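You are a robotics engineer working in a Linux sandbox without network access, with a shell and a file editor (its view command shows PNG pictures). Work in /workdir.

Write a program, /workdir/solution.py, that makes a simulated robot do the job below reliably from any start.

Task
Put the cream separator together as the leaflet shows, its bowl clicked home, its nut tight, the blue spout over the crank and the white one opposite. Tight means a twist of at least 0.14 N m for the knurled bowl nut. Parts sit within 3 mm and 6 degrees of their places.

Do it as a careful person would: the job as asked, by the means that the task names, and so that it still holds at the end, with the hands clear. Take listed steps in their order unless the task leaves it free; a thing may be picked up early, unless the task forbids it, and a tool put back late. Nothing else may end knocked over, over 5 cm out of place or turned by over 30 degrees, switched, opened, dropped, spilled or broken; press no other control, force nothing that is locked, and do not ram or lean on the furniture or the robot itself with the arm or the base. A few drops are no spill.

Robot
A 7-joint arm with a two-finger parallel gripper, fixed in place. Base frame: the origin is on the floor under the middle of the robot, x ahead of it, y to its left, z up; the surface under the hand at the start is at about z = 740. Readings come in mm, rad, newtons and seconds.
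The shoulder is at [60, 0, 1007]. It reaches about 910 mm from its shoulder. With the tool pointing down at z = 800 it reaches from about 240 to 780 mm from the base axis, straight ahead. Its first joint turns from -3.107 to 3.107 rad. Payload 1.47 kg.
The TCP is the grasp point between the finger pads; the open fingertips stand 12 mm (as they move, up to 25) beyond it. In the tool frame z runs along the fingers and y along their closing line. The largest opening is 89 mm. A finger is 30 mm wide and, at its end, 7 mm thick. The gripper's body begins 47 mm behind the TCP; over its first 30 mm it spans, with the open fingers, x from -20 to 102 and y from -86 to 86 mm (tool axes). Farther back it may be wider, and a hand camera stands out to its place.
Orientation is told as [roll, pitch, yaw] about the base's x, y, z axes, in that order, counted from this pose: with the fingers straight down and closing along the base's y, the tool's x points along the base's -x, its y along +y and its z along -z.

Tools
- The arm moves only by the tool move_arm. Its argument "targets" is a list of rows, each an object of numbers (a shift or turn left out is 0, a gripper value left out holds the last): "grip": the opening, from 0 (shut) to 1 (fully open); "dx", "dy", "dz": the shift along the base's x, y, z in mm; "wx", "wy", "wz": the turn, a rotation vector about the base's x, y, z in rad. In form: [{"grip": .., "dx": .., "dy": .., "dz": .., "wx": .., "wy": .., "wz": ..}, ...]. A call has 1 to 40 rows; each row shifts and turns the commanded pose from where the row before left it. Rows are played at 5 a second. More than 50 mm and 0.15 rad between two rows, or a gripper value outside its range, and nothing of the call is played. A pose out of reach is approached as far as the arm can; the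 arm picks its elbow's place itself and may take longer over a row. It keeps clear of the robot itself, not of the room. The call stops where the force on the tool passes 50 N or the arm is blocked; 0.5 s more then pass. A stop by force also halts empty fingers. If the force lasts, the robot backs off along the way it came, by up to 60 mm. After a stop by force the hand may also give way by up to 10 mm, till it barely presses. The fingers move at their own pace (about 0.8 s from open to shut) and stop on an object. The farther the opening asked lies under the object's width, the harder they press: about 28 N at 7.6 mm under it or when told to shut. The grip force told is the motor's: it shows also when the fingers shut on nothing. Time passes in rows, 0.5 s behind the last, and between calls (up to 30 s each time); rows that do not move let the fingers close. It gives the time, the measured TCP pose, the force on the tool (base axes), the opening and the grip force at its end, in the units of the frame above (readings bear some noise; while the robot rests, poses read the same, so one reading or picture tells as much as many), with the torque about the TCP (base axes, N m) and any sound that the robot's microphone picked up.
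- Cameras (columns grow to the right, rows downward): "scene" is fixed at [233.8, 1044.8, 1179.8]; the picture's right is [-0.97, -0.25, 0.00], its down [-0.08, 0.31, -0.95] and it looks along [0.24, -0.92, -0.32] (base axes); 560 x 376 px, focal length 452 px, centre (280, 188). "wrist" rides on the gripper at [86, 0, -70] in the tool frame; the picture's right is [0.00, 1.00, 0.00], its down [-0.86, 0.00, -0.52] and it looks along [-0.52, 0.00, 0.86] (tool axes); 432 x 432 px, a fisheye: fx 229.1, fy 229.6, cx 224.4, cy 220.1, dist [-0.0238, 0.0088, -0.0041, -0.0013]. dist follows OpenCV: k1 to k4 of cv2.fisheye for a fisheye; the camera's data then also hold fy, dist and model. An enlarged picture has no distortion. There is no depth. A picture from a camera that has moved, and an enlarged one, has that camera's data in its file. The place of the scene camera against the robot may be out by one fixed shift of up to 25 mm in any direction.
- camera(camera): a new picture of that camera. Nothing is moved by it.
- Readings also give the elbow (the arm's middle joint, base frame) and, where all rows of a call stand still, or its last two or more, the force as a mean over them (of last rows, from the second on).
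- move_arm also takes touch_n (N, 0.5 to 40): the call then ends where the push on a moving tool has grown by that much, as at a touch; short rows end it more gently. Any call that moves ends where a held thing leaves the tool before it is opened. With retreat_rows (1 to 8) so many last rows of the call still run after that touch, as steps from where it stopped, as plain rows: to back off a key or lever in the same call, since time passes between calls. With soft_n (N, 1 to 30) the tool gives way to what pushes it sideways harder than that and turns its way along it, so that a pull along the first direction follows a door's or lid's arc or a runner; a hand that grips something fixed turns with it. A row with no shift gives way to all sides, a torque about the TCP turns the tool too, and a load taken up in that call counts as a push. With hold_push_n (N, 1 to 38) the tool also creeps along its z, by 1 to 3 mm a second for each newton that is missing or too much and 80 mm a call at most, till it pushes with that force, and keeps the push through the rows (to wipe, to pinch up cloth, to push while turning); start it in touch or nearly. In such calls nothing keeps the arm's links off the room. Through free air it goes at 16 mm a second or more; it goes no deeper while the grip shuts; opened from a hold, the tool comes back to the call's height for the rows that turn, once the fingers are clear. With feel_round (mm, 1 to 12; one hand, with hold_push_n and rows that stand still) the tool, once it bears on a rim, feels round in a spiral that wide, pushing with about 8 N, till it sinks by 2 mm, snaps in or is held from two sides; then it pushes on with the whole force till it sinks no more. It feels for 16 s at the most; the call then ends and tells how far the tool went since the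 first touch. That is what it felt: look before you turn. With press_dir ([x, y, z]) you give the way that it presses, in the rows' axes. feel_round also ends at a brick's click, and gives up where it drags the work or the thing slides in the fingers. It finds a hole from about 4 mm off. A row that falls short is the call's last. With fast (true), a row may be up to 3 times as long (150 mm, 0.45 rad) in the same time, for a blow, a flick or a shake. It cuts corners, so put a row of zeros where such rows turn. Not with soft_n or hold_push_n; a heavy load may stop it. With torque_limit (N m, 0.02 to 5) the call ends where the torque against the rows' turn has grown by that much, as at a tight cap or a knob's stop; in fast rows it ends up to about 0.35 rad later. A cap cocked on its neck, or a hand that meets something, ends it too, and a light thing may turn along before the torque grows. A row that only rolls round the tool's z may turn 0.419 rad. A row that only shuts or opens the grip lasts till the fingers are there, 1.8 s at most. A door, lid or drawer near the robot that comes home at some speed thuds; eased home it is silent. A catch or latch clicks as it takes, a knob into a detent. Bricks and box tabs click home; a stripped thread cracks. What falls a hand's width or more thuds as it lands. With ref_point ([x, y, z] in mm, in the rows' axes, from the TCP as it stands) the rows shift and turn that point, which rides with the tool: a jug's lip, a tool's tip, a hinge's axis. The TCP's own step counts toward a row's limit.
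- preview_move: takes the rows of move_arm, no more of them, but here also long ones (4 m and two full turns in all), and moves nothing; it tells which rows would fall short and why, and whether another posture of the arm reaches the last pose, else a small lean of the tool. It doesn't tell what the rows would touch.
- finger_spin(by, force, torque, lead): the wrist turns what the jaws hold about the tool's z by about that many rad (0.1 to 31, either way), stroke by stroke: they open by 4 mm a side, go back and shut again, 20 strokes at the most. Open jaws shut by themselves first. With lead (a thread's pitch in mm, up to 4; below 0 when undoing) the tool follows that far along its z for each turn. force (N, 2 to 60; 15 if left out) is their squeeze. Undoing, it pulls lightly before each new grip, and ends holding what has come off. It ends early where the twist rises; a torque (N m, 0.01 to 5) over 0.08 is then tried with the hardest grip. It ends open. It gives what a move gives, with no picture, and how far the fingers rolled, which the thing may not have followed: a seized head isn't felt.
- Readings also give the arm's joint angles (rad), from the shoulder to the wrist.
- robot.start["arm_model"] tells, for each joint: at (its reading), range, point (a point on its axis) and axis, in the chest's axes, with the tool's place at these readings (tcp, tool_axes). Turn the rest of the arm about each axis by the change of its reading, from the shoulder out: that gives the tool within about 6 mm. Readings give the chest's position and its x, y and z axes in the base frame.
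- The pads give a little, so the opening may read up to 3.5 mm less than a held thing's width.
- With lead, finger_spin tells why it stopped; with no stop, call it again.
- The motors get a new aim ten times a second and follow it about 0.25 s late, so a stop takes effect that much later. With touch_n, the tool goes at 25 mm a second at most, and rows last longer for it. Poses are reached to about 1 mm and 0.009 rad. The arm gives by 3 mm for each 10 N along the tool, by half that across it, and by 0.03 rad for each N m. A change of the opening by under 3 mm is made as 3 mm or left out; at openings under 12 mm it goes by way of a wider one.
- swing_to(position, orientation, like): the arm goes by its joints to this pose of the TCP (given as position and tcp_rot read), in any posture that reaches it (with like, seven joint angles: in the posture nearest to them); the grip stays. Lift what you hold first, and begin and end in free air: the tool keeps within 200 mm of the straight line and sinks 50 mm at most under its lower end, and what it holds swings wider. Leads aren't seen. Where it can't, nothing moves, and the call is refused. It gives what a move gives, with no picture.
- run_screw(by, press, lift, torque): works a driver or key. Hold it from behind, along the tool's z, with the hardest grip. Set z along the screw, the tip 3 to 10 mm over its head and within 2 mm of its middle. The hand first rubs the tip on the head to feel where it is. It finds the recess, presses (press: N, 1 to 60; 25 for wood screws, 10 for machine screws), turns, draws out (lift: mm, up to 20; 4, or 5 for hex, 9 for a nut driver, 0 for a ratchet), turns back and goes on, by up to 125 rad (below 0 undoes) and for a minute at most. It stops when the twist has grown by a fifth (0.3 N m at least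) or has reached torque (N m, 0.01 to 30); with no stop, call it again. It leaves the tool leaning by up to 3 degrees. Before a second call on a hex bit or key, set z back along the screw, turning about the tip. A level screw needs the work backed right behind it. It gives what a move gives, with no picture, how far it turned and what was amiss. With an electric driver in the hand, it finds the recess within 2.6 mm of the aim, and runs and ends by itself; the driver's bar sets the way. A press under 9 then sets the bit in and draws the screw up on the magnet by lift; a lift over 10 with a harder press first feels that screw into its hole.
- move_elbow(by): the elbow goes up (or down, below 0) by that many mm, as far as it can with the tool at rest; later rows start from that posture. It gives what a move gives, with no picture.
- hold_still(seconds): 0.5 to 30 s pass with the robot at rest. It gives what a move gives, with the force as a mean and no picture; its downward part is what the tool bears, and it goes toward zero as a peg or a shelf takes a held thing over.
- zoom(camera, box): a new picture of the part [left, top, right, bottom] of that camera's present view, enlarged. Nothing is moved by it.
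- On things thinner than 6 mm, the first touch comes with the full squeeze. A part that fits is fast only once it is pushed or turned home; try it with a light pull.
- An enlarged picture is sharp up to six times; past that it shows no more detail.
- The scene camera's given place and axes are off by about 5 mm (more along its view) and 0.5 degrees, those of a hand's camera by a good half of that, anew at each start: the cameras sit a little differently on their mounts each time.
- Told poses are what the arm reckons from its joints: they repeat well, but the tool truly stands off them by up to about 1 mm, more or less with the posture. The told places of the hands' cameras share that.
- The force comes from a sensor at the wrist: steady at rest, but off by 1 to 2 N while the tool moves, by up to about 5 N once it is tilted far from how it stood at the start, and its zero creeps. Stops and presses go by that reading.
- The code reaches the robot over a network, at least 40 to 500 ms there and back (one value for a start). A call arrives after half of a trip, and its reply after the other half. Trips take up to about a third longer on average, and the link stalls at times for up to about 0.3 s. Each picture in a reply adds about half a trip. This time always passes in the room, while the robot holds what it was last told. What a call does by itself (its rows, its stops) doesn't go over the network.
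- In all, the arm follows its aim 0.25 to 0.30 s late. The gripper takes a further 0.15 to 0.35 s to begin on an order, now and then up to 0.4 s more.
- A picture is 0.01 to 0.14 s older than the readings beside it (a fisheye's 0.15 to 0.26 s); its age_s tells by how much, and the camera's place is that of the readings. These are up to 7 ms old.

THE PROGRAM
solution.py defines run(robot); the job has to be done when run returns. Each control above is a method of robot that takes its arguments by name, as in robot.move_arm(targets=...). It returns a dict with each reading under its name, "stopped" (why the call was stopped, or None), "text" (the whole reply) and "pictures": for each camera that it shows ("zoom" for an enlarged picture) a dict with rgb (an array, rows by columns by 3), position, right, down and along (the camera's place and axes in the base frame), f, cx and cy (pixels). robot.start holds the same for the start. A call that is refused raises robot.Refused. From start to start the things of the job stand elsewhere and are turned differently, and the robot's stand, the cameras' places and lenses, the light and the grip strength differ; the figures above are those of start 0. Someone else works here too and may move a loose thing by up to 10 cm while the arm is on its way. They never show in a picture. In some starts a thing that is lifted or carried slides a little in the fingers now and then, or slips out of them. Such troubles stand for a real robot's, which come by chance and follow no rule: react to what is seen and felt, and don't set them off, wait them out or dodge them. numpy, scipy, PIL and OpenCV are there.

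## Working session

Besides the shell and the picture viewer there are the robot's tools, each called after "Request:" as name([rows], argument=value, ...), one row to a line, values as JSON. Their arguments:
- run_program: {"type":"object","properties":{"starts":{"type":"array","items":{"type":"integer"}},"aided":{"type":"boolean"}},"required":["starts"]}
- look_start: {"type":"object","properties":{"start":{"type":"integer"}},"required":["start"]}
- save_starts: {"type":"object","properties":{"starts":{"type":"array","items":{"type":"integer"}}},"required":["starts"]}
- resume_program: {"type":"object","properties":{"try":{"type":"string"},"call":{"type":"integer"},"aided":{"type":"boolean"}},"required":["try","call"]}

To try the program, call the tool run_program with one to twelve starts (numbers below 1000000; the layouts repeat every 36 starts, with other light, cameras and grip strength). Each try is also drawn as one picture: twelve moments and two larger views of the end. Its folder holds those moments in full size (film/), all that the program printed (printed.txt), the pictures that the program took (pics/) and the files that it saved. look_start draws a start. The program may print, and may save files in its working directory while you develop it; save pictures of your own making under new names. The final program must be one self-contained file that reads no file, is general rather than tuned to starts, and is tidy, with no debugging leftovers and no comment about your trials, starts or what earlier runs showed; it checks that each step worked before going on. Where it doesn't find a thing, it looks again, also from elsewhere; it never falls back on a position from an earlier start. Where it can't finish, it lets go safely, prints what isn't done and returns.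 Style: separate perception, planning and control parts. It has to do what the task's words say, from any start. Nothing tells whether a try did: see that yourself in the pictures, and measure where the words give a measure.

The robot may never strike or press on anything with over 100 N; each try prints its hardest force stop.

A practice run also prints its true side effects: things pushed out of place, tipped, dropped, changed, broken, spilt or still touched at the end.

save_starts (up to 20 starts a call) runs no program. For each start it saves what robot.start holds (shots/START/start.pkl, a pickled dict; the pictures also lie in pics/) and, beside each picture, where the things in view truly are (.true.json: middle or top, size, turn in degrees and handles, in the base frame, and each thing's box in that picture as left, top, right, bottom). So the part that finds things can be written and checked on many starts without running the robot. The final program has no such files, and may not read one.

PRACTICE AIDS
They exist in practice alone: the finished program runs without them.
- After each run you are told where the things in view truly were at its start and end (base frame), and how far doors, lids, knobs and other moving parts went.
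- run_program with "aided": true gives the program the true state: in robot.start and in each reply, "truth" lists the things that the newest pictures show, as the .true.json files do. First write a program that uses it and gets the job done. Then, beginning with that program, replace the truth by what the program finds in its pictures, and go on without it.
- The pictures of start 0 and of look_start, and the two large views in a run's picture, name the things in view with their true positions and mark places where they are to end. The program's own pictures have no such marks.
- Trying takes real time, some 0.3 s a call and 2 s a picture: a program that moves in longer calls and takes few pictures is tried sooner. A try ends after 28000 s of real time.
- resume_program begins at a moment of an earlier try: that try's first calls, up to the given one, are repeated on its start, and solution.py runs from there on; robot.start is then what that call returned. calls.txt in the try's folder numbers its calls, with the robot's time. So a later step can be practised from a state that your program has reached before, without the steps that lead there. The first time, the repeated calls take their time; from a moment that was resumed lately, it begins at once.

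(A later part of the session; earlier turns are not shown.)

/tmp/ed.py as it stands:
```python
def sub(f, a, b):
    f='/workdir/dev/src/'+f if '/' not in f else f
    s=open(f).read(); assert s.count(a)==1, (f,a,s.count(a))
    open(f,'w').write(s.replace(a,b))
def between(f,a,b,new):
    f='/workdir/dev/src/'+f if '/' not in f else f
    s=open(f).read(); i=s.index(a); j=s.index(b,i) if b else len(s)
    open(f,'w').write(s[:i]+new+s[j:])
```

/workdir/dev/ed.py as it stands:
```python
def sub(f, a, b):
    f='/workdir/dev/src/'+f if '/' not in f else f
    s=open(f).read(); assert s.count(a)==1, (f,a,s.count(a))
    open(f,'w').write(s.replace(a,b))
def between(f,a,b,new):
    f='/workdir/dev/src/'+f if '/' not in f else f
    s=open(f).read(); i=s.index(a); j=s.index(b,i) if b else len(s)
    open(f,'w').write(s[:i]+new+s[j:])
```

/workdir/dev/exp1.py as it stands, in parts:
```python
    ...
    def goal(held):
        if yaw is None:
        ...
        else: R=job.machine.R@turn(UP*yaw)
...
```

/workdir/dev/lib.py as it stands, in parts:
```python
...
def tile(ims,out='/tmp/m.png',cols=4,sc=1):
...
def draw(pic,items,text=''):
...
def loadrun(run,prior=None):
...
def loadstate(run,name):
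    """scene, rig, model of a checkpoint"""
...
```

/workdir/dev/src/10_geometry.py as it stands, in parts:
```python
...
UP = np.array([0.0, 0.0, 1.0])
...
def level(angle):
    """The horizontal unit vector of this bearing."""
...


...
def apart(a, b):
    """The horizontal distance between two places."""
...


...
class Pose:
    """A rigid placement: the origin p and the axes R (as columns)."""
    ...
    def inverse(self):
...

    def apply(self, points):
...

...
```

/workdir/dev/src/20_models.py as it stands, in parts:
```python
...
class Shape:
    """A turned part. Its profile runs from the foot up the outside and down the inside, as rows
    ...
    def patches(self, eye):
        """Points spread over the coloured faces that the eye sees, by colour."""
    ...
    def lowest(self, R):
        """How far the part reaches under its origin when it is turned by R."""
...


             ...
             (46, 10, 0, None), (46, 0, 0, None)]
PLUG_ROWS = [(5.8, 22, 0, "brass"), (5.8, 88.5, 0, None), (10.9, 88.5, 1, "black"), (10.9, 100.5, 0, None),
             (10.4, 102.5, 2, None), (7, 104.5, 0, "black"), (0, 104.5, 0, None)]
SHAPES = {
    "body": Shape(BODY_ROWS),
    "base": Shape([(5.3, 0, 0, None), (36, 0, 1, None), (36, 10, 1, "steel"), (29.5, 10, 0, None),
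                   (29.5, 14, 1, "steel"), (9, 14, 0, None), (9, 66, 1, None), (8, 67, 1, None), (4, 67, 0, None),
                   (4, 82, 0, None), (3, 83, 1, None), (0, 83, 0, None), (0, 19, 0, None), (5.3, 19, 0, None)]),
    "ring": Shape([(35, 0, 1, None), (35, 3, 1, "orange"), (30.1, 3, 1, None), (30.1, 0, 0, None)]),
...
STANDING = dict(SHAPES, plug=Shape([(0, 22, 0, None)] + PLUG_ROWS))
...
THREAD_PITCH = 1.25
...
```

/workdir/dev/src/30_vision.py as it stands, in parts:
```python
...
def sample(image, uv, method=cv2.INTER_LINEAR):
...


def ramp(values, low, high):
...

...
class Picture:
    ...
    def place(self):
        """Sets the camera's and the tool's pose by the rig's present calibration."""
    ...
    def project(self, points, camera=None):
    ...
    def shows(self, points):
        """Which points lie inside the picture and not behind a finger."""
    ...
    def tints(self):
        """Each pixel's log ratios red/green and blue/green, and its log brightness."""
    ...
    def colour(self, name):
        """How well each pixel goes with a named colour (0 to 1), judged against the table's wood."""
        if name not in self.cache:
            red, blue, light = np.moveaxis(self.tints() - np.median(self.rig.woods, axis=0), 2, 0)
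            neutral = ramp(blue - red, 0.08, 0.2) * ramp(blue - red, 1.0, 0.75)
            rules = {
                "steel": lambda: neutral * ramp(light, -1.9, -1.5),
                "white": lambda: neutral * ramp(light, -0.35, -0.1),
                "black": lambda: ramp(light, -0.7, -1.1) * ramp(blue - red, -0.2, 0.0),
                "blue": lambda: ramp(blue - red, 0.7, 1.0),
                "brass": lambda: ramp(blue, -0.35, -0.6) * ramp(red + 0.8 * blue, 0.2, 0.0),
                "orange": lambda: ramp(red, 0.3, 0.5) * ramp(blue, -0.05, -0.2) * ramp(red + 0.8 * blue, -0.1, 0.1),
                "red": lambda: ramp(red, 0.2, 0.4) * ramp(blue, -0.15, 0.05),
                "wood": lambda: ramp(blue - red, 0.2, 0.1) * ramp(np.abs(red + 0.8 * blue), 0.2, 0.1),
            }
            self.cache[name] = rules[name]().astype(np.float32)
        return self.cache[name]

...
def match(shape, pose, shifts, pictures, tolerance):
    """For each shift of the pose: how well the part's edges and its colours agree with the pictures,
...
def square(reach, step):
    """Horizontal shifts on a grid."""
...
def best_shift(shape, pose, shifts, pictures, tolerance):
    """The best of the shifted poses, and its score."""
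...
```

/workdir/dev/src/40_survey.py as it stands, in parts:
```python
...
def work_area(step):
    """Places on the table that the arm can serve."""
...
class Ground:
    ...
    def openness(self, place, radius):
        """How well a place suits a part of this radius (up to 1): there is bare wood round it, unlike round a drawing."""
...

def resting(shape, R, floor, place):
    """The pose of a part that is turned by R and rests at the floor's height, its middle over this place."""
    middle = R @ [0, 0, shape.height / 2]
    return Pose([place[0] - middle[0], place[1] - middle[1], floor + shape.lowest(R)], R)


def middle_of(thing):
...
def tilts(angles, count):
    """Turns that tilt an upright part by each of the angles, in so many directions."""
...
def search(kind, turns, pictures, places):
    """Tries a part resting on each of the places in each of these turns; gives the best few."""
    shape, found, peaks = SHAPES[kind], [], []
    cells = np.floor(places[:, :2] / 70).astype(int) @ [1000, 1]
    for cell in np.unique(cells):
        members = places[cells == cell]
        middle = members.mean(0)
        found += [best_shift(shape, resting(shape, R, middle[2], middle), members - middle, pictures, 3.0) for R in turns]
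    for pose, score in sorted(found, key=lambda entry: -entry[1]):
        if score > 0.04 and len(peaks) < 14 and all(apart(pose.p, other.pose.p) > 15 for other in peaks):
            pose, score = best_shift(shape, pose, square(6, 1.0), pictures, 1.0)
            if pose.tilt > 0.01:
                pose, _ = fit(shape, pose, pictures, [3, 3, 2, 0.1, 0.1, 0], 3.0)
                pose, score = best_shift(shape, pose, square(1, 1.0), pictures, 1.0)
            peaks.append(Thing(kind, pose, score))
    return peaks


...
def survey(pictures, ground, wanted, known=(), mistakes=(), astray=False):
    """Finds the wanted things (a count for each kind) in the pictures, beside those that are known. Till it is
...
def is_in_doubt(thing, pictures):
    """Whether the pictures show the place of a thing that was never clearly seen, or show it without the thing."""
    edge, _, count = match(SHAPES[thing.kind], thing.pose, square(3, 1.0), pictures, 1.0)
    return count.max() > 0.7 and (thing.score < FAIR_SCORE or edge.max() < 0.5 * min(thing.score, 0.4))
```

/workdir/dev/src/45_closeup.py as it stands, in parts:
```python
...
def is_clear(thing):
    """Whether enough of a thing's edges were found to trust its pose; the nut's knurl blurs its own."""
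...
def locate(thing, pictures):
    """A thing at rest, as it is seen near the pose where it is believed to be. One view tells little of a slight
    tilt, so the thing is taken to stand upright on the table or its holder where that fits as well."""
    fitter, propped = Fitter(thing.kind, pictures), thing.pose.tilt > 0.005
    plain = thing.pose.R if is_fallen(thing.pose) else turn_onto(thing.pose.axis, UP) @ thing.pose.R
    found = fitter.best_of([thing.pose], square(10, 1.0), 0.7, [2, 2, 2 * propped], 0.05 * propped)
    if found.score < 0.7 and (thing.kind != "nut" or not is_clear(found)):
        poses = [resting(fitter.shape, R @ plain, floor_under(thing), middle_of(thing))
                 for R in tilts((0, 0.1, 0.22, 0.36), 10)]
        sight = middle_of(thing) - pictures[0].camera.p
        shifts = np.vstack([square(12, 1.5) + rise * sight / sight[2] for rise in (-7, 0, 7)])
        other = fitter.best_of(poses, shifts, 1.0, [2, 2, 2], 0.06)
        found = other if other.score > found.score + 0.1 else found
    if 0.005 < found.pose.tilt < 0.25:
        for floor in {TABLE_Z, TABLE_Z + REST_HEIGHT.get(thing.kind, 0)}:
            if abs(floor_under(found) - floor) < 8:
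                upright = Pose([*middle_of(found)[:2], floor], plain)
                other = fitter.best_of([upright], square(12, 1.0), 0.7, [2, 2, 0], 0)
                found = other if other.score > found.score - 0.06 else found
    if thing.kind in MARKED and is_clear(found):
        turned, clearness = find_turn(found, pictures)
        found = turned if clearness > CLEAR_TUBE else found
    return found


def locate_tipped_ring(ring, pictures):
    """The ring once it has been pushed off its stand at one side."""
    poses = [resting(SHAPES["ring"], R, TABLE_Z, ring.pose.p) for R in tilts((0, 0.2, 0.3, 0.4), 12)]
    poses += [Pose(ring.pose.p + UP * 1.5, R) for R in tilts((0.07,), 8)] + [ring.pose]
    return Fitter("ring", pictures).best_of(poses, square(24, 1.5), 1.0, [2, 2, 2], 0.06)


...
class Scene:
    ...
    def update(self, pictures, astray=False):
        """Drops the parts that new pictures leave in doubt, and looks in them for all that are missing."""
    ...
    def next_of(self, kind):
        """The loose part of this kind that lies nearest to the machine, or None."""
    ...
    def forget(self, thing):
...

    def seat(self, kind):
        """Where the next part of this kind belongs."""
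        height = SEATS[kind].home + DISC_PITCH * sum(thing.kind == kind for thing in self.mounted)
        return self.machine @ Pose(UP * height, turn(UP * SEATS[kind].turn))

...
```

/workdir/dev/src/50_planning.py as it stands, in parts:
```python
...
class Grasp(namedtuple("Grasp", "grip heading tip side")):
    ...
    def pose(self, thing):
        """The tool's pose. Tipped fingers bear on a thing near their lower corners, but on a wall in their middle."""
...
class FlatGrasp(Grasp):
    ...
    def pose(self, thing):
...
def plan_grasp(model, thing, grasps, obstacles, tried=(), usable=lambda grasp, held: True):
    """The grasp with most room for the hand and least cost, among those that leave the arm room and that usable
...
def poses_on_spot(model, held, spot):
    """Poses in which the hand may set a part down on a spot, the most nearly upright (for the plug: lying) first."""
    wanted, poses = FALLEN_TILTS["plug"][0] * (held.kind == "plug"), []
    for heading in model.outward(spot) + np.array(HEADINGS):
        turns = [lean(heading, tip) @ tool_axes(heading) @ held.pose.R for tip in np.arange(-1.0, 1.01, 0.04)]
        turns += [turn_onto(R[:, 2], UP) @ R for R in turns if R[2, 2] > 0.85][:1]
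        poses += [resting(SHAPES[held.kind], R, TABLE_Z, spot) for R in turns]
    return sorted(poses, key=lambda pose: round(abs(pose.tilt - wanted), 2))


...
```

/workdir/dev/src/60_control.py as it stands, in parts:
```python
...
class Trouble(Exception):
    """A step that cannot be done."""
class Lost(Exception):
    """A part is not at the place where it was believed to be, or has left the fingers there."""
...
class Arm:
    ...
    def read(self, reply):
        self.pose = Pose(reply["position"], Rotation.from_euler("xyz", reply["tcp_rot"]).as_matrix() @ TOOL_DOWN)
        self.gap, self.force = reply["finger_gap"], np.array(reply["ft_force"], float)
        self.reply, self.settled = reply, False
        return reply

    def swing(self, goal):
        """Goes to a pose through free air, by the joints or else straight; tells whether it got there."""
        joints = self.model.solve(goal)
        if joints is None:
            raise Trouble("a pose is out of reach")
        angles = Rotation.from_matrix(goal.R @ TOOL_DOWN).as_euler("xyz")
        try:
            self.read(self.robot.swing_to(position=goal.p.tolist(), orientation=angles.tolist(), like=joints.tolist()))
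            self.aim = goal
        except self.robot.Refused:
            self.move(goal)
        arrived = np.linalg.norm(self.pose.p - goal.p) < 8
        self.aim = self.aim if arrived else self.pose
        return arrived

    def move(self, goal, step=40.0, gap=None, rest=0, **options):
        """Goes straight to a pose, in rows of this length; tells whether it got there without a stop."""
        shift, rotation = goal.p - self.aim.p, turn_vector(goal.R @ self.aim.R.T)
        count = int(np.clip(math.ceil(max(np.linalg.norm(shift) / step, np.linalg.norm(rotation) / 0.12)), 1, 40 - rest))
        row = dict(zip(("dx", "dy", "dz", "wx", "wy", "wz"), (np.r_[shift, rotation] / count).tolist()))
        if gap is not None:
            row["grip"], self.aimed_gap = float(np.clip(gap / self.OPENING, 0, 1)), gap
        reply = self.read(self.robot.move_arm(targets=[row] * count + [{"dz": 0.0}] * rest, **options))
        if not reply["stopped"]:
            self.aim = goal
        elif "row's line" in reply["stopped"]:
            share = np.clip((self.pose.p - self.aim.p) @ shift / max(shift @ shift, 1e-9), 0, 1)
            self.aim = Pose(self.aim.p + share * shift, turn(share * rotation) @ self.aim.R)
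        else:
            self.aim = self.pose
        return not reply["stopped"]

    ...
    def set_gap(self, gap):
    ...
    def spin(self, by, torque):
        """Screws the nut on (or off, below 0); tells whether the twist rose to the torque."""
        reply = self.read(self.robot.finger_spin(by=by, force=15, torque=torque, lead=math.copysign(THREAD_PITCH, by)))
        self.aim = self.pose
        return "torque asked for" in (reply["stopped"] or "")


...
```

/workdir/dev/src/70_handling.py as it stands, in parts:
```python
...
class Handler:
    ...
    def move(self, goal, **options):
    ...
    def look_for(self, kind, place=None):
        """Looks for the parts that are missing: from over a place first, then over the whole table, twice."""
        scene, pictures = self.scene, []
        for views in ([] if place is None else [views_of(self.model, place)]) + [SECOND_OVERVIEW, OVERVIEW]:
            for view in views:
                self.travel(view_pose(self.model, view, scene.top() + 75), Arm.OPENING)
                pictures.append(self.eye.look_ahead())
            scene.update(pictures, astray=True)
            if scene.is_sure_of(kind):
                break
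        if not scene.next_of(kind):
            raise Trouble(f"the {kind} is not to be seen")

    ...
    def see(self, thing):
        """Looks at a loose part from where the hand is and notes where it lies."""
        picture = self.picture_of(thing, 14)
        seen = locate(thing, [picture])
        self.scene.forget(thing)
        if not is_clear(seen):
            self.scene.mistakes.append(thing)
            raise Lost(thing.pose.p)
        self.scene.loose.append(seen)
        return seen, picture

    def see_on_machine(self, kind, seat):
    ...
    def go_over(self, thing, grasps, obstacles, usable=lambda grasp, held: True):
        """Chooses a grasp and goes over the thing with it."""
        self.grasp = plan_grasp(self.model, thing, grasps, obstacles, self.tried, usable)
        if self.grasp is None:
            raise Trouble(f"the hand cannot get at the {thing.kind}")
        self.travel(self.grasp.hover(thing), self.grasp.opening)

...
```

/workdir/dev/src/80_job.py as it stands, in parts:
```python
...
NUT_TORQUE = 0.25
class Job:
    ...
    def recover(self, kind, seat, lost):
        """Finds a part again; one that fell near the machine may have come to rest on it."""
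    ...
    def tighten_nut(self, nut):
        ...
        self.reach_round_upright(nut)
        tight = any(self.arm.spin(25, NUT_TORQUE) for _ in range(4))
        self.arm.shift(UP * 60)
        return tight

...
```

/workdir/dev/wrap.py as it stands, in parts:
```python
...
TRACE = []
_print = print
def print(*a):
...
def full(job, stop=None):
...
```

```bash
cd /workdir; cat > /tmp/b.py <<'EOF'
exec(open('/workdir/dev/lib.py').read())
ims=[]
for run in ['058_start39','052_start11','058_start19','058_start43','056_start12','058_start38']:
    rig,pics=loadrun(run); sc,_,_=loadstate(run,'ready')
    for t in sc.loose:
        if t.kind in('plug','carrier'):
            s='%s %s %s %.2f |'%(run,t.kind,t.pose.p,t.score)
            for S in (SHAPES,STANDING):
                e,c,n=match(S[t.kind],t.pose,square(2,0.5),pics[:11],1.0); j=(e*(.25+.75*c)).argmax(); s+=' e %.2f c %.2f n %.1f'%(e[j],c[j],n[j])
            print(s)
            if t.kind=='plug' and len(ims)<12:
                k=0
                for p in pics[:11]:
                    m=middle_of(t)
                    if p.shows(m[None])[0] and k<4:
                        u,v=p.project(m).astype(int); im=np.pad(draw(p,[(SHAPES['plug'],t.pose)]),((60,60),(60,60),(0,0)))[v:v+120,u:u+120]; raw=np.pad(p.rgb,((60,60),(60,60),(0,0)))[v:v+120,u:u+120]
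                        ims.append(np.hstack([raw,im])); k+=1
tile(ims,cols=4,sc=1.5)
EOF
python3 /tmp/b.py
```

```text
058_start39 carrier [766. 313. 740.] 0.30 | e 0.44 c 0.58 n 2.0 e 0.44 c 0.58 n 2.0
058_start39 plug [687.  64. 752.] 0.16 | e 0.38 c 0.27 n 1.7 e 0.46 c 0.27 n 1.6
052_start11 carrier [797. 250. 740.] 0.31 | e 0.48 c 0.57 n 2.0 e 0.48 c 0.57 n 2.0
052_start11 plug [679.  60. 752.] 0.19 | e 0.36 c 0.39 n 1.8 e 0.45 c 0.36 n 1.8
058_start19 plug [637. 165. 752.] 0.23 | e 0.35 c 0.55 n 2.8 e 0.41 c 0.55 n 2.8
058_start19 carrier [719. 228. 740.] 0.21 | e 0.38 c 0.45 n 2.0 e 0.38 c 0.45 n 2.0
058_start43 carrier [671. 391. 740.] 0.27 | e 0.44 c 0.49 n 1.0 e 0.44 c 0.49 n 1.0
058_start43 plug [587. 264. 752.] 0.23 | e 0.43 c 0.39 n 2.0 e 0.50 c 0.38 n 2.0
056_start12 plug [632. 121. 752.] 0.32 | e 0.46 c 0.56 n 3.0 e 0.56 c 0.56 n 3.0
056_start12 carrier [772. 235. 740.] 0.31 | e 0.47 c 0.54 n 2.0 e 0.47 c 0.54 n 2.0
058_start38 plug [652. 143. 752.] 0.32 | e 0.46 c 0.59 n 3.0 e 0.55 c 0.59 n 3.0
058_start38 carrier [495.79  15.26 746.99] 0.31 | e 0.42 c 0.65 n 3.0 e 0.42 c 0.65 n 3.0
```

View /tmp/m.png

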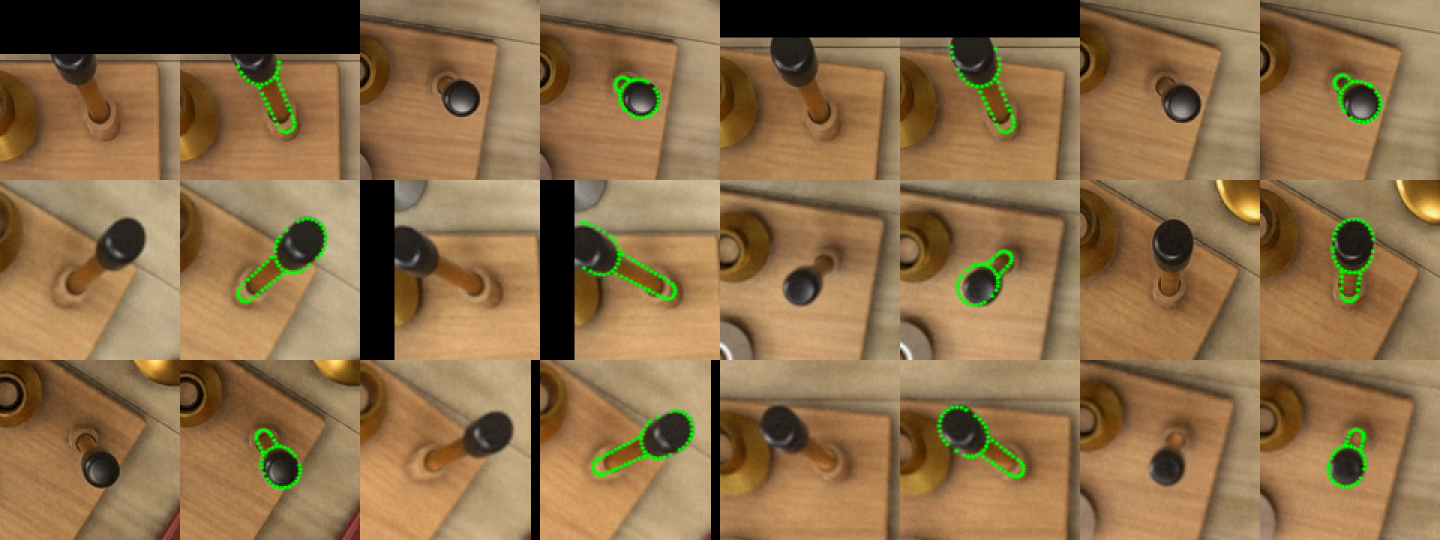

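```bash
cd /workdir; cat > /tmp/b.py <<'EOF'
exec(open('/workdir/dev/lib.py').read())
import sys,os
def variants():
    V={}
    V['old']=SHAPES['plug']; V['stand']=STANDING['plug']
    rows=[(5.8, 22, 0, None)]+PLUG_ROWS[1:]
    V['black']=Shape([(0,22,0,None)]+rows)
    return V
V=variants(); keep=SHAPES['plug']
runs=sorted(os.path.basename(d) for d in glob.glob('/workdir/runs/05[268]*'))
for run in runs[int(sys.argv[1])::2]:
    rig,pics=loadrun(run); sc,_,_=loadstate(run,'ready'); pics=pics[:11]
    t=[t for t in sc.loose if t.kind=='plug'][0]; s=run
    places=work_area(5.0); places=places[np.linalg.norm((places-sc.body.pose.p)[:,:2],axis=1)>64]
    for n,shape in V.items():
        class X(Shape): pass
        sh=X.__new__(X); sh.__dict__.update(shape.__dict__); sh.lowest=keep.lowest; SHAPES['plug']=sh
        f=search('plug',tilts([0],1),pics,places+UP*12)
        f=[x._replace(score=x.score*sc.ground.openness(middle_of(x),11)) for x in f]
        tr=max([x.score for x in f if apart(x.pose.p,t.pose.p)<6],default=0)
        fa=max([x for x in f if apart(x.pose.p,t.pose.p)>=6],key=by_score)
        s+=' | %s %.2f / %.2f %s'%(n,tr,fa.score,fa.pose.p[:2].astype(int))
    SHAPES['plug']=keep
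    print(s,flush=True)
EOF
(OMP_NUM_THREADS=1 python3 /tmp/b.py 0 > /tmp/o0 & OMP_NUM_THREADS=1 python3 /tmp/b.py 1 > /tmp/o1; wait); cat /tmp/o0 /tmp/o1
```

```text
052_start0 | old 0.27 / 0.14 [576 256] | stand 0.34 / 0.16 [575 255] | black 0.40 / 0.27 [297  23]
052_start11 | old 0.18 / 0.18 [629 349] | stand 0.24 / 0.17 [629 348] | black 0.24 / 0.17 [629 348]
052_start3 | old 0.24 / 0.15 [768 165] | stand 0.29 / 0.18 [763 164] | black 0.30 / 0.21 [953 309]
056_start0 | old 0.26 / 0.14 [575 255] | stand 0.35 / 0.16 [575 255] | black 0.40 / 0.30 [296  23]
056_start13 | old 0.25 / 0.11 [ 566 -566] | stand 0.28 / 0.16 [508 534] | black 0.30 / 0.24 [751 646]
056_start15 | old 0.25 / 0.18 [629 356] | stand 0.33 / 0.18 [629 356] | black 0.33 / 0.21 [ 817 -412]
058_start17 | old 0.27 / 0.18 [635 330] | stand 0.32 / 0.18 [635 387] | black 0.36 / 0.28 [ 479 -489]
058_start19 | old 0.23 / 0.18 [635 369] | stand 0.27 / 0.18 [635 369] | black 0.30 / 0.18 [635 369]
058_start38 | old 0.32 / 0.14 [607 360] | stand 0.38 / 0.17 [607 360] | black 0.40 / 0.17 [607 360]
058_start40 | old 0.25 / 0.17 [626 369] | stand 0.29 / 0.17 [626 369] | black 0.30 / 0.17 [626 369]
058_start42 | old 0.31 / 0.17 [619 372] | stand 0.35 / 0.18 [619 372] | black 0.37 / 0.18 [491 509]
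052_start10 | old 0.29 / 0.16 [796 140] | stand 0.40 / 0.20 [796 106] | black 0.38 / 0.21 [539  -6]
052_start2 | old 0.29 / 0.17 [607 361] | stand 0.35 / 0.17 [607 360] | black 0.38 / 0.17 [607 360]
052_start9 | old 0.23 / 0.23 [699 344] | stand 0.26 / 0.26 [699 344] | black 0.36 / 0.22 [297  23]
056_start12 | old 0.30 / 0.18 [645 333] | stand 0.36 / 0.18 [645 333] | black 0.42 / 0.21 [932 362]
056_start14 | old 0.28 / 0.17 [648 346] | stand 0.34 / 0.17 [658 402] | black 0.37 / 0.20 [580 -18]
056_start16 | old 0.28 / 0.19 [361 409] | stand 0.35 / 0.22 [361 409] | black 0.39 / 0.29 [361 409]
058_start18 | old 0.32 / 0.16 [442 510] | stand 0.37 / 0.17 [527 192] | black 0.43 / 0.29 [750 641]
058_start37 | old 0.28 / 0.14 [501 241] | stand 0.32 / 0.17 [775 176] | black 0.32 / 0.30 [298  21]
058_start39 | old 0.19 / 0.14 [608 344] | stand 0.20 / 0.16 [677 345] | black 0.25 / 0.19 [ 488 -496]
058_start41 | old 0.27 / 0.16 [646 330] | stand 0.37 / 0.16 [644 387] | black 0.41 / 0.28 [297  22]
058_start43 | old 0.23 / 0.22 [660 382] | stand 0.27 / 0.31 [660 382] | black 0.34 / 0.31 [660 382]
```

```bash
cd /workdir; cat > /tmp/b.py <<'EOF'
exec(open('/workdir/dev/lib.py').read())
import sys,os
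runs=sorted(os.path.basename(d) for d in glob.glob('/workdir/runs/05[268]*'))
A={'brass':[],'black':[],'rack':[]}
for run in runs:
    rig,pics=loadrun(run); sc,_,_=loadstate(run,'ready'); pics=pics[:11]
    t=[t for t in sc.loose if t.kind=='plug'][0]
    for p in pics:
        P=STANDING['plug'].patches(t.pose.inverse().apply(p.camera.p)); P['rack']=np.array([25*level(a) for a in range(6)])
        for n,s in P.items():
            s=t.pose.apply(s); s=s[p.shows(s)]
            A[n]+=list(sample(p.tints()-np.median(rig.woods,0).astype(np.float32),p.project(s)))
for n,v in A.items():
    v=np.array(v); print(n,len(v)); print(np.percentile(np.c_[v,v[:,1]-v[:,0],v[:,0]+.8*v[:,1]],[5,25,50,75,95],axis=0))
EOF
python3 /tmp/b.py
```

```text
brass 304
[[ 0.19 -0.88 -0.63 -1.29 -0.31]
 [ 0.25 -0.65 -0.44 -1.03 -0.17]
 [ 0.31 -0.44 -0.32 -0.76 -0.06]
 [ 0.37 -0.31 -0.24 -0.57 -0.  ]
 [ 0.41 -0.2  -0.09 -0.4   0.04]]
black 914
[[-0.08 -0.17 -1.52 -0.34  0.01]
 [-0.04 -0.05 -1.42 -0.15  0.05]
 [-0.01  0.12 -1.24  0.14  0.08]
 [ 0.1   0.17 -0.74  0.2   0.1 ]
 [ 0.17  0.22 -0.28  0.3   0.13]]
rack 441
[[ 0.11 -0.22 -0.58 -0.44 -0.01]
 [ 0.14 -0.19 -0.12 -0.37  0.01]
 [ 0.16 -0.17 -0.01 -0.33  0.03]
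 [ 0.19 -0.14  0.09 -0.3   0.05]
 [ 0.22 -0.08  0.18 -0.2   0.07]]
```

```bash
cd /workdir; cat > /tmp/p.py <<'EOF'
exec(open('/workdir/dev/ed.py').read())
sub('30_vision.py','''                "orange": lambda''','''                "amber": lambda: ramp(blue - red, -0.35, -0.6),
                "orange": lambda''')
sub('20_models.py','PLUG_ROWS = [(5.8, 22, 0, "brass")','PLUG_ROWS = [(5.8, 22, 0, "amber")')
sub('40_survey.py','''    shape, found, peaks = SHAPES[kind], [], []''','''    shape, found, peaks = STANDING[kind], [], []''')
sub('40_survey.py','''        found += [best_shift(shape, resting(shape, R, middle[2], middle), members - middle, pictures, 3.0) for R in turns]''','''        found += [best_shift(shape, resting(kind, R, middle[2], middle), members - middle, pictures, 3.0) for R in turns]''')
sub('40_survey.py','''def resting(shape, R, floor, place):
    """The pose of a part that is turned by R and rests at the floor's height, its middle over this place."""
    middle = R @ [0, 0, shape.height / 2]
    return Pose([place[0] - middle[0], place[1] - middle[1], floor + shape.lowest(R)], R)
''','''def resting(kind, R, floor, place):
    """The pose of a part that is turned by R and rests at the floor's height, its middle over this place."""
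    middle = R @ [0, 0, SHAPES[kind].height / 2]
    return Pose([place[0] - middle[0], place[1] - middle[1], floor + SHAPES[kind].lowest(R)], R)
''')
sub('45_closeup.py','resting(fitter.shape, R @ plain','resting(thing.kind, R @ plain')
sub('45_closeup.py','resting(SHAPES["ring"], R','resting("ring", R')
sub('50_planning.py','resting(SHAPES["ring"], R','resting("ring", R')
sub('50_planning.py','resting(SHAPES[held.kind], R','resting(held.kind, R')
sub('40_survey.py','match(SHAPES[thing.kind], thing.pose, square(3','match(STANDING[thing.kind], thing.pose, square(3')
EOF
python3 /tmp/p.py; grep -n "resting(" dev/src/*.py dev/t_*.py | cut -c1-150; cat > /tmp/b.py <<'EOF'
exec(open('/workdir/dev/lib.py').read())
import sys,os
runs=sorted(os.path.basename(d) for d in glob.glob('/workdir/runs/05[268]*'))
for run in runs[int(sys.argv[1])::2]:
    rig,pics=loadrun(run); sc,_,_=loadstate(run,'ready'); pics=pics[:11]
    t=[t for t in sc.loose if t.kind=='plug'][0]; s=run
    places=work_area(5.0); places=places[np.linalg.norm((places-sc.body.pose.p)[:,:2],axis=1)>64]
    f=search('plug',tilts([0],1),pics,places+UP*12)
    f=[x._replace(score=x.score*sc.ground.openness(middle_of(x),11)) for x in f]
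    tr=max([x.score for x in f if apart(x.pose.p,t.pose.p)<6],default=0)
    fa=max([x for x in f if apart(x.pose.p,t.pose.p)>=6],key=by_score)
    print(s+' | %.2f / %.2f %s'%(tr,fa.score,fa.pose.p[:2].astype(int)),flush=True)
EOF
(OMP_NUM_THREADS=1 python3 /tmp/b.py 0 > /tmp/o0 & OMP_NUM_THREADS=1 python3 /tmp/b.py 1 > /tmp/o1; wait); cat /tmp/o0 /tmp/o1; cat dev/t_astray.py; cat dev/t_survey.py
```

```text
dev/src/40_survey.py:98:def resting(kind, R, floor, place):
dev/src/40_survey.py:129:        found += [best_shift(shape, resting(kind, R, middle[2], middle), members - middle, pictures, 3.0) for R in turns]
dev/src/45_closeup.py:56:        poses = [resting(thing.kind, R @ plain, floor_under(thing), middle_of(thing))
dev/src/45_closeup.py:76:    poses = [resting("ring", R, TABLE_Z, ring.pose.p) for R in tilts((0, 0.2, 0.3, 0.4), 12)]
dev/src/50_planning.py:273:        poses += [resting(held.kind, R, TABLE_Z, spot) for R in turns]
dev/src/50_planning.py:283:        yield resting("ring", R, TABLE_Z, stand.p + 20 * far)
052_start0 | 0.44 / 0.16 [575 255]
052_start11 | 0.35 / 0.17 [629 348]
052_start3 | 0.37 / 0.25 [763 164]
056_start0 | 0.44 / 0.16 [575 255]
056_start13 | 0.34 / 0.17 [507 533]
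056_start15 | 0.40 / 0.18 [629 356]
058_start17 | 0.39 / 0.19 [538   6]
058_start19 | 0.32 / 0.18 [635 369]
058_start38 | 0.43 / 0.17 [607 360]
058_start40 | 0.39 / 0.17 [626 369]
058_start42 | 0.41 / 0.18 [619 372]
052_start10 | 0.46 / 0.20 [796 106]
052_start2 | 0.41 / 0.17 [607 360]
052_start9 | 0.38 / 0.26 [699 344]
056_start12 | 0.43 / 0.20 [539   3]
056_start14 | 0.40 / 0.17 [658 402]
056_start16 | 0.45 / 0.22 [361 409]
058_start18 | 0.47 / 0.19 [527 193]
058_start37 | 0.38 / 0.17 [775 176]
058_start39 | 0.31 / 0.16 [677 345]
058_start41 | 0.46 / 0.16 [644 387]
058_start43 | 0.40 / 0.31 [660 382]
"""t_astray.py run ckpt kind pics(i,j) [x,y of the part that was taken]: redo an astray search"""
exec(open('/workdir/dev/lib.py').read())
import sys
run,ck,kind=sys.argv[1:4]
scene,rig0,model=loadstate(run,ck); rig,pics=loadrun(run); pics=[pics[int(v)] for v in sys.argv[4].split(',')]
scene.forget(scene.next_of(kind))
_s=search
def search(kind,turns,*a):
    t=time.time(); r=_s(kind,turns,*a)
    print('   ',kind,len(turns),'%.1fs'%(time.time()-t),'; '.join('%s t%.0f %.2f'%((middle_of(f)-[0,0,740]).astype(int),math.degrees(f.pose.tilt),f.score) for f in sorted(r,key=lambda f:-f.score)[:6]))
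    return r
old=list(scene.loose); scene.update(pics,True)
new=[t for t in scene.loose if not any(t is o for o in old)]
for t in new: print(t.kind,t.pose.p,'%.0f %.2f'%(t.pose.tilt*57.3,t.score))
tile([draw(p,[(model_of(t.kind),t.pose) for t in new]) for p in pics[:4]],cols=2,sc=1.2)
exec(open('/workdir/dev/lib.py').read())
import sys
_s=search
def search(kind,turns,*a):
    t=time.time(); r=_s(kind,turns,*a)
    if len(turns)>1 or kind=='carrier': print('   ',kind,len(turns),'%.1fs'%(time.time()-t),'; '.join('%s t%.0f %.2f'%(middle_of(f)[:2].astype(int),math.degrees(f.pose.tilt),f.score) for f in sorted(r,key=lambda f:-f.score)[:5]))
    return r
for run in sys.argv[1:]:
    if run.startswith('008'):
        rig,pics=loadlog(run); rig.offset=np.mean([p.offset for p in pics],0)
        for p in pics: p.place(); learn_wood(p)
    else:
        rig,pics=loadrun(run); pics=pics[:11]
    t=time.time(); g=Ground(pics); body=survey(pics,g,Counter(['body']))
    found=survey(pics,g,Counter(ORDER),body); T=truth(int(run.split('start')[1]))
    print(run,'%.0fs'%(time.time()-t),'missing',dict(Counter(ORDER)-Counter(f.kind for f in found)))
    o=[]
    for f in found:
        d=[np.linalg.norm((middle_of(f)-c)[:2]) for n,c,_ in T if n==f.kind]
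        if f.score<0.3 or f.pose.tilt>0.01 or (d and min(d)>7) or f.kind=='carrier': o.append('%s %.2f%s%s'%(f.kind[:5],f.score,' t%.0f'%math.degrees(f.pose.tilt) if f.pose.tilt else '',' ERR%.0f'%min(d) if d and min(d)>7 else ''))
    print('  ','; '.join(o))
```

```bash
cd /workdir; cat > /tmp/p.py <<'EOF'
exec(open('/workdir/dev/ed.py').read())
sub('60_control.py','''        return reply

    def swing''','''        return reply

    def call(self, control, **arguments):
        """Runs a control of the robot. A call that is refused or broken off counts as stopped, wherever the arm is."""
        try:
            return self.read(control(**arguments))
        except self.robot.Refused:
            return self.read(dict(self.robot.hold_still(seconds=0.5), stopped="refused"))

    def swing''')
sub('60_control.py','''        try:
            self.read(self.robot.swing_to(position=goal.p.tolist(), orientation=angles.tolist(), like=joints.tolist()))
            self.aim = goal
        except self.robot.Refused:
            self.move(goal)
        arrived = np.linalg.norm(self.pose.p - goal.p) < 8
        self.aim = self.aim if arrived else self.pose
        return arrived
''','''        reply = self.call(self.robot.swing_to, position=goal.p.tolist(), orientation=angles.tolist(), like=joints.tolist())
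        if reply["stopped"] == "refused":
            self.aim = self.pose
            self.move(goal)
        arrived = np.linalg.norm(self.pose.p - goal.p) < 8
        self.aim = goal if arrived else self.pose
        return arrived
''')
sub('60_control.py','''self.read(self.robot.move_arm(targets=[row] * count + [{"dz": 0.0}] * rest, **options))''','''self.call(self.robot.move_arm, targets=[row] * count + [{"dz": 0.0}] * rest, **options)''')
sub('60_control.py','''        """Screws the nut on (or off, below 0); tells whether the twist rose to the torque."""
        reply = self.read(self.robot.finger_spin(by=by, force=15, torque=torque, lead=math.copysign(THREAD_PITCH, by)))
''','''        """Screws the nut on by an angle; tells whether the twist rose to the torque."""
        reply = self.call(self.robot.finger_spin, by=by, force=15, torque=torque, lead=THREAD_PITCH)
''')
sub('80_job.py','''        tight = any(self.arm.spin(25, NUT_TORQUE) for _ in range(4))
''','''        tight = any(self.arm.spin(7.5, NUT_TORQUE) for _ in range(12))
        self.arm.set_gap(self.hand.grasp.opening + 6)
''')
sub('45_closeup.py','''    def seat(self, kind):''','''    def strike_out(self, thing):
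        """Forgets a find that has led to nothing, and trusts the next one like it less."""
        self.forget(thing)
        self.mistakes.append(thing)

    def seat(self, kind):''')
sub('70_handling.py','''        self.scene.forget(thing)
        if not is_clear(seen):
            self.scene.mistakes.append(thing)
            raise Lost(thing.pose.p)
        self.scene.loose.append(seen)
''','''        if not is_clear(seen):
            self.scene.strike_out(thing)
            raise Lost(thing.pose.p)
        self.scene.forget(thing)
        self.scene.loose.append(seen)
''')
sub('70_handling.py','''        """Chooses a grasp and goes over the thing with it."""
        self.grasp = plan_grasp(self.model, thing, grasps, obstacles, self.tried, usable)
        if self.grasp is None:
            raise Trouble(f"the hand cannot get at the {thing.kind}")
''','''        """Chooses a grasp and goes over the thing with it. A thing that allows none may have been seen wrongly."""
        self.grasp = plan_grasp(self.model, thing, grasps, obstacles, self.tried, usable)
        if self.grasp is None:
            self.scene.strike_out(thing)
            raise Lost(thing.pose.p)
''')
sub('70_handling.py','''            raise Trouble(f"the {kind} is not to be seen")''','''            raise Trouble(f"the {kind} is not to be seen where the hand can get at it")''')
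EOF
python3 /tmp/p.py; grep -n "aim" dev/src/60_control.py | head -30; cat > /tmp/e.py <<'EOF'
def experiment(job):
    job.arm.aim = job.arm.pose; job.arm.aimed_gap = 0
    job.scene.forget(job.scene.next_of('carrier'))
    job.recover('carrier', job.scene.seat('carrier'), Lost(job.arm.pose.p))
    full(job, 3)
    _print('\n'.join(l[:200] for l in TRACE if l[:4] in ('SURV','GRAS','SEE ','ON c')))
EOF
python3 dev/build.py dev /tmp/e.py 058_start19 1
```

```text
18:    """Moves the tool and keeps track of where it is told to be (aim) and where it is (pose)."""
25:        self.aim, self.aimed_gap = self.pose, self.gap
48:            self.aim = self.pose
51:        self.aim = goal if arrived else self.pose
56:        shift, rotation = goal.p - self.aim.p, turn_vector(goal.R @ self.aim.R.T)
60:            row["grip"], self.aimed_gap = float(np.clip(gap / self.OPENING, 0, 1)), gap
63:            self.aim = goal
65:            share = np.clip((self.pose.p - self.aim.p) @ shift / max(shift @ shift, 1e-9), 0, 1)
66:            self.aim = Pose(self.aim.p + share * shift, turn(share * rotation) @ self.aim.R)
68:            self.aim = self.pose
72:        return self.move(self.aim.shifted(by), **options)
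75:        self.move(self.aim, gap=gap, rest=1)
79:        return self.gap < self.aimed_gap + 1.5 or "left the tool" in (self.reply.get("stopped") or "")
84:        self.aim = self.pose
resume at call 116
```

Request:
resume_program(try="058_start19", call=132)

```text
start 19: the program ran to its end; ended at 395 s after 93 calls; force stops 0; side effects: none; picture: runs/060_start19/film.png
truly, at the start (base frame, mm): bowl ring middle [432.0, 254.0, 753.0], turned -55.0 degrees; disc carrier middle [718.0, 230.0, 762.0], turned 158.0 degrees; separator disc middle [553.0, 445.0, 771.0], turned -90.0 degrees; separator disc middle [553.0, 375.0, 771.0], turned -90.0 degrees; separator disc middle [553.0, 305.0, 771.0], turned -90.0 degrees; separator disc middle [553.0, 235.0, 771.0], turned -90.0 degrees; separator disc middle [637.0, 445.0, 771.0], turned -90.0 degrees; separator disc middle [637.0, 375.0, 771.0], turned -90.0 degrees; separator disc middle [637.0, 305.0, 771.0], turned -90.0 degrees; top disc middle [637.0, 235.0, 777.0], turned -90.0 degrees; bowl hood middle [441.0, 433.0, 768.0], turned 47.0 degrees; skim milk spout middle [477.0, -219.0, 764.0], turned -79.0 degrees; cream spout middle [470.0, -432.0, 756.0], turned -19.0 degrees; float chamber middle [709.0, -117.0, 763.0], turned -121.0 degrees; milk float middle [728.0, 44.0, 750.0], turned -45.0 degrees; milk tank middle [693.0, -378.0, 784.0], turned 178.0 degrees
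truly, at the end (base frame, mm): bowl ring middle [580.0, -1.0, 874.0], turned -89.0 degrees; disc carrier middle [793.0, 328.0, 762.0], turned 158.0 degrees; separator disc middle [553.0, 445.0, 771.0], turned -90.0 degrees; separator disc middle [553.0, 375.0, 771.0], turned -90.0 degrees; separator disc middle [553.0, 305.0, 771.0], turned -90.0 degrees; separator disc middle [553.0, 235.0, 771.0], turned -90.0 degrees; separator disc middle [637.0, 445.0, 771.0], turned -90.0 degrees; separator disc middle [637.0, 375.0, 771.0], turned -90.0 degrees; separator disc middle [637.0, 305.0, 771.0], turned -90.0 degrees; top disc middle [637.0, 235.0, 777.0], turned -90.0 degrees; bowl hood middle [441.0, 433.0, 768.0], turned 47.0 degrees; skim milk spout middle [477.0, -219.0, 764.0], turned -79.0 degrees; cream spout middle [470.0, -432.0, 756.0], turned -19.0 degrees; float chamber middle [709.0, -117.0, 763.0], turned -121.0 degrees; milk float middle [728.0, 44.0, 750.0], turned -45.0 degrees; milk tank middle [693.0, -378.0, 784.0], turned 178.0 degrees
! LOST carrier [ 590.2   12.7 1025.2] [] call 116
! OFF carrier [-2.88 -0.59  0.48] tilt 3.6 yaw -0.1 share 0.30
! OFF carrier [-2.53 -2.24  0.98] tilt 0.7 yaw -0.0 share 0.32
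! LOST carrier [ 446.32 -251.53  763.36] ['set_on', 'pick_up', 'hover_over', 'go_over'] call 127
! LOST carrier [ 425.75 -375.32  764.35] ['set_on', 'pick_up', 'hover_over', 'see'] call 135
! LOST carrier [ 456.88 -224.28  765.09] ['set_on', 'pick_up', 'hover_over', 'see'] call 145
! LOST carrier [ 523.33 -265.46  764.68] ['set_on', 'pick_up', 'hover_over', 'see'] call 155
! LOST carrier [ 404.5  -391.69  764.08] ['set_on', 'pick_up', 'hover_over', 'see'] call 165
! LOST carrier [ 502.18 -503.14  765.5 ] ['set_on', 'pick_up', 'hover_over', 'see'] call 176
! LOST carrier [ 691.68 -305.64  766.28] ['set_on', 'pick_up', 'hover_over', 'see'] call 188
! LOST carrier [ 485.91 -292.99  760.77] ['set_on', 'pick_up', 'hover_over', 'go_over'] call 195
! LOST carrier [ 469.04 -392.09  765.87] ['set_on', 'pick_up', 'hover_over', 'see'] call 203
! FAILED carrier <run_path>.Trouble: the carrier could not be put in its place call 209
```

```bash
cd /workdir; grep -E "SURVEY|picture" runs/060_start19/trace.txt | awk '/picture/{printf "p%s ",$3;next}{print}' | cut -c1-200; cat > /tmp/b.py <<'EOF'
exec(open('/workdir/dev/lib.py').read())
scene,rig0,model=loadstate('058_start19','1'); rig,pics=loadrun('060_start19')
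scene.forget(scene.next_of('carrier')); ims=[]
for idx in ([3,4],[5,6],[8,9]):
    P=[pics[i] for i in idx]
    f=survey(P,scene.ground,Counter(['carrier']),scene.loose+[scene.body],[],True)
    for t in f:
        e,c,n=match(SHAPES['carrier'],t.pose,np.zeros((1,3)),P,1.0); print(t.pose.p,t.score,e,c,n)
        for p in P:
            u,v=p.project(middle_of(t)).astype(int); im=np.pad(draw(p,[(SHAPES['carrier'],t.pose)]),((80,80),(80,80),(0,0)))[v:v+160,u:u+160]; raw=np.pad(p.rgb,((80,80),(80,80),(0,0)))[v:v+160,u:u+160]
            if im.shape[:2]==(160,160): ims.append(np.hstack([raw,im]))
tile(ims,cols=2,sc=2)
EOF
python3 /tmp/b.py
```

```text
p0 p1 p2 p3 p4 SURVEY {'carrier': 1, 'plug': 1} -> plug [637 165  12] t0 0.47; carrier [ 446 -252   23] t103 0.38
p5 p6 SURVEY {'carrier': 1} -> carrier [ 426 -375   24] t107 0.32
p7 p8 p9 SURVEY {'carrier': 1} -> carrier [ 457 -224   25] t107 0.33
p10 p11 p12 SURVEY {'carrier': 1} -> carrier [ 523 -265   25] t105 0.29
p13 p14 p15 SURVEY {'carrier': 1} -> carrier [ 404 -392   24] t107 0.30
p16 p17 p18 SURVEY {'carrier': 1} -> carrier [ 502 -503   26] t110 0.41
p19 p20 p21 SURVEY {'carrier': 1} -> carrier [ 692 -306   26] t111 0.27
p22 p23 p24 SURVEY {'carrier': 1} -> carrier [ 486 -293   21] t103 0.38
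p25 p26 SURVEY {'carrier': 1} -> carrier [ 469 -392   26] t109 0.26
p27 p28 p29 SURVEY {'carrier': 1} -> carrier [ 454 -274   21] t108 0.35
[ 446.39 -251.31  763.43] 0.3788817665486966 [0.38] [1.] [0.84]
[ 425.98 -375.16  764.64] 0.32019956052312604 [0.35] [0.9] [2.]
[ 421.45 -379.82  764.02] 0.3317289485156426 [0.36] [0.88] [2.]
```

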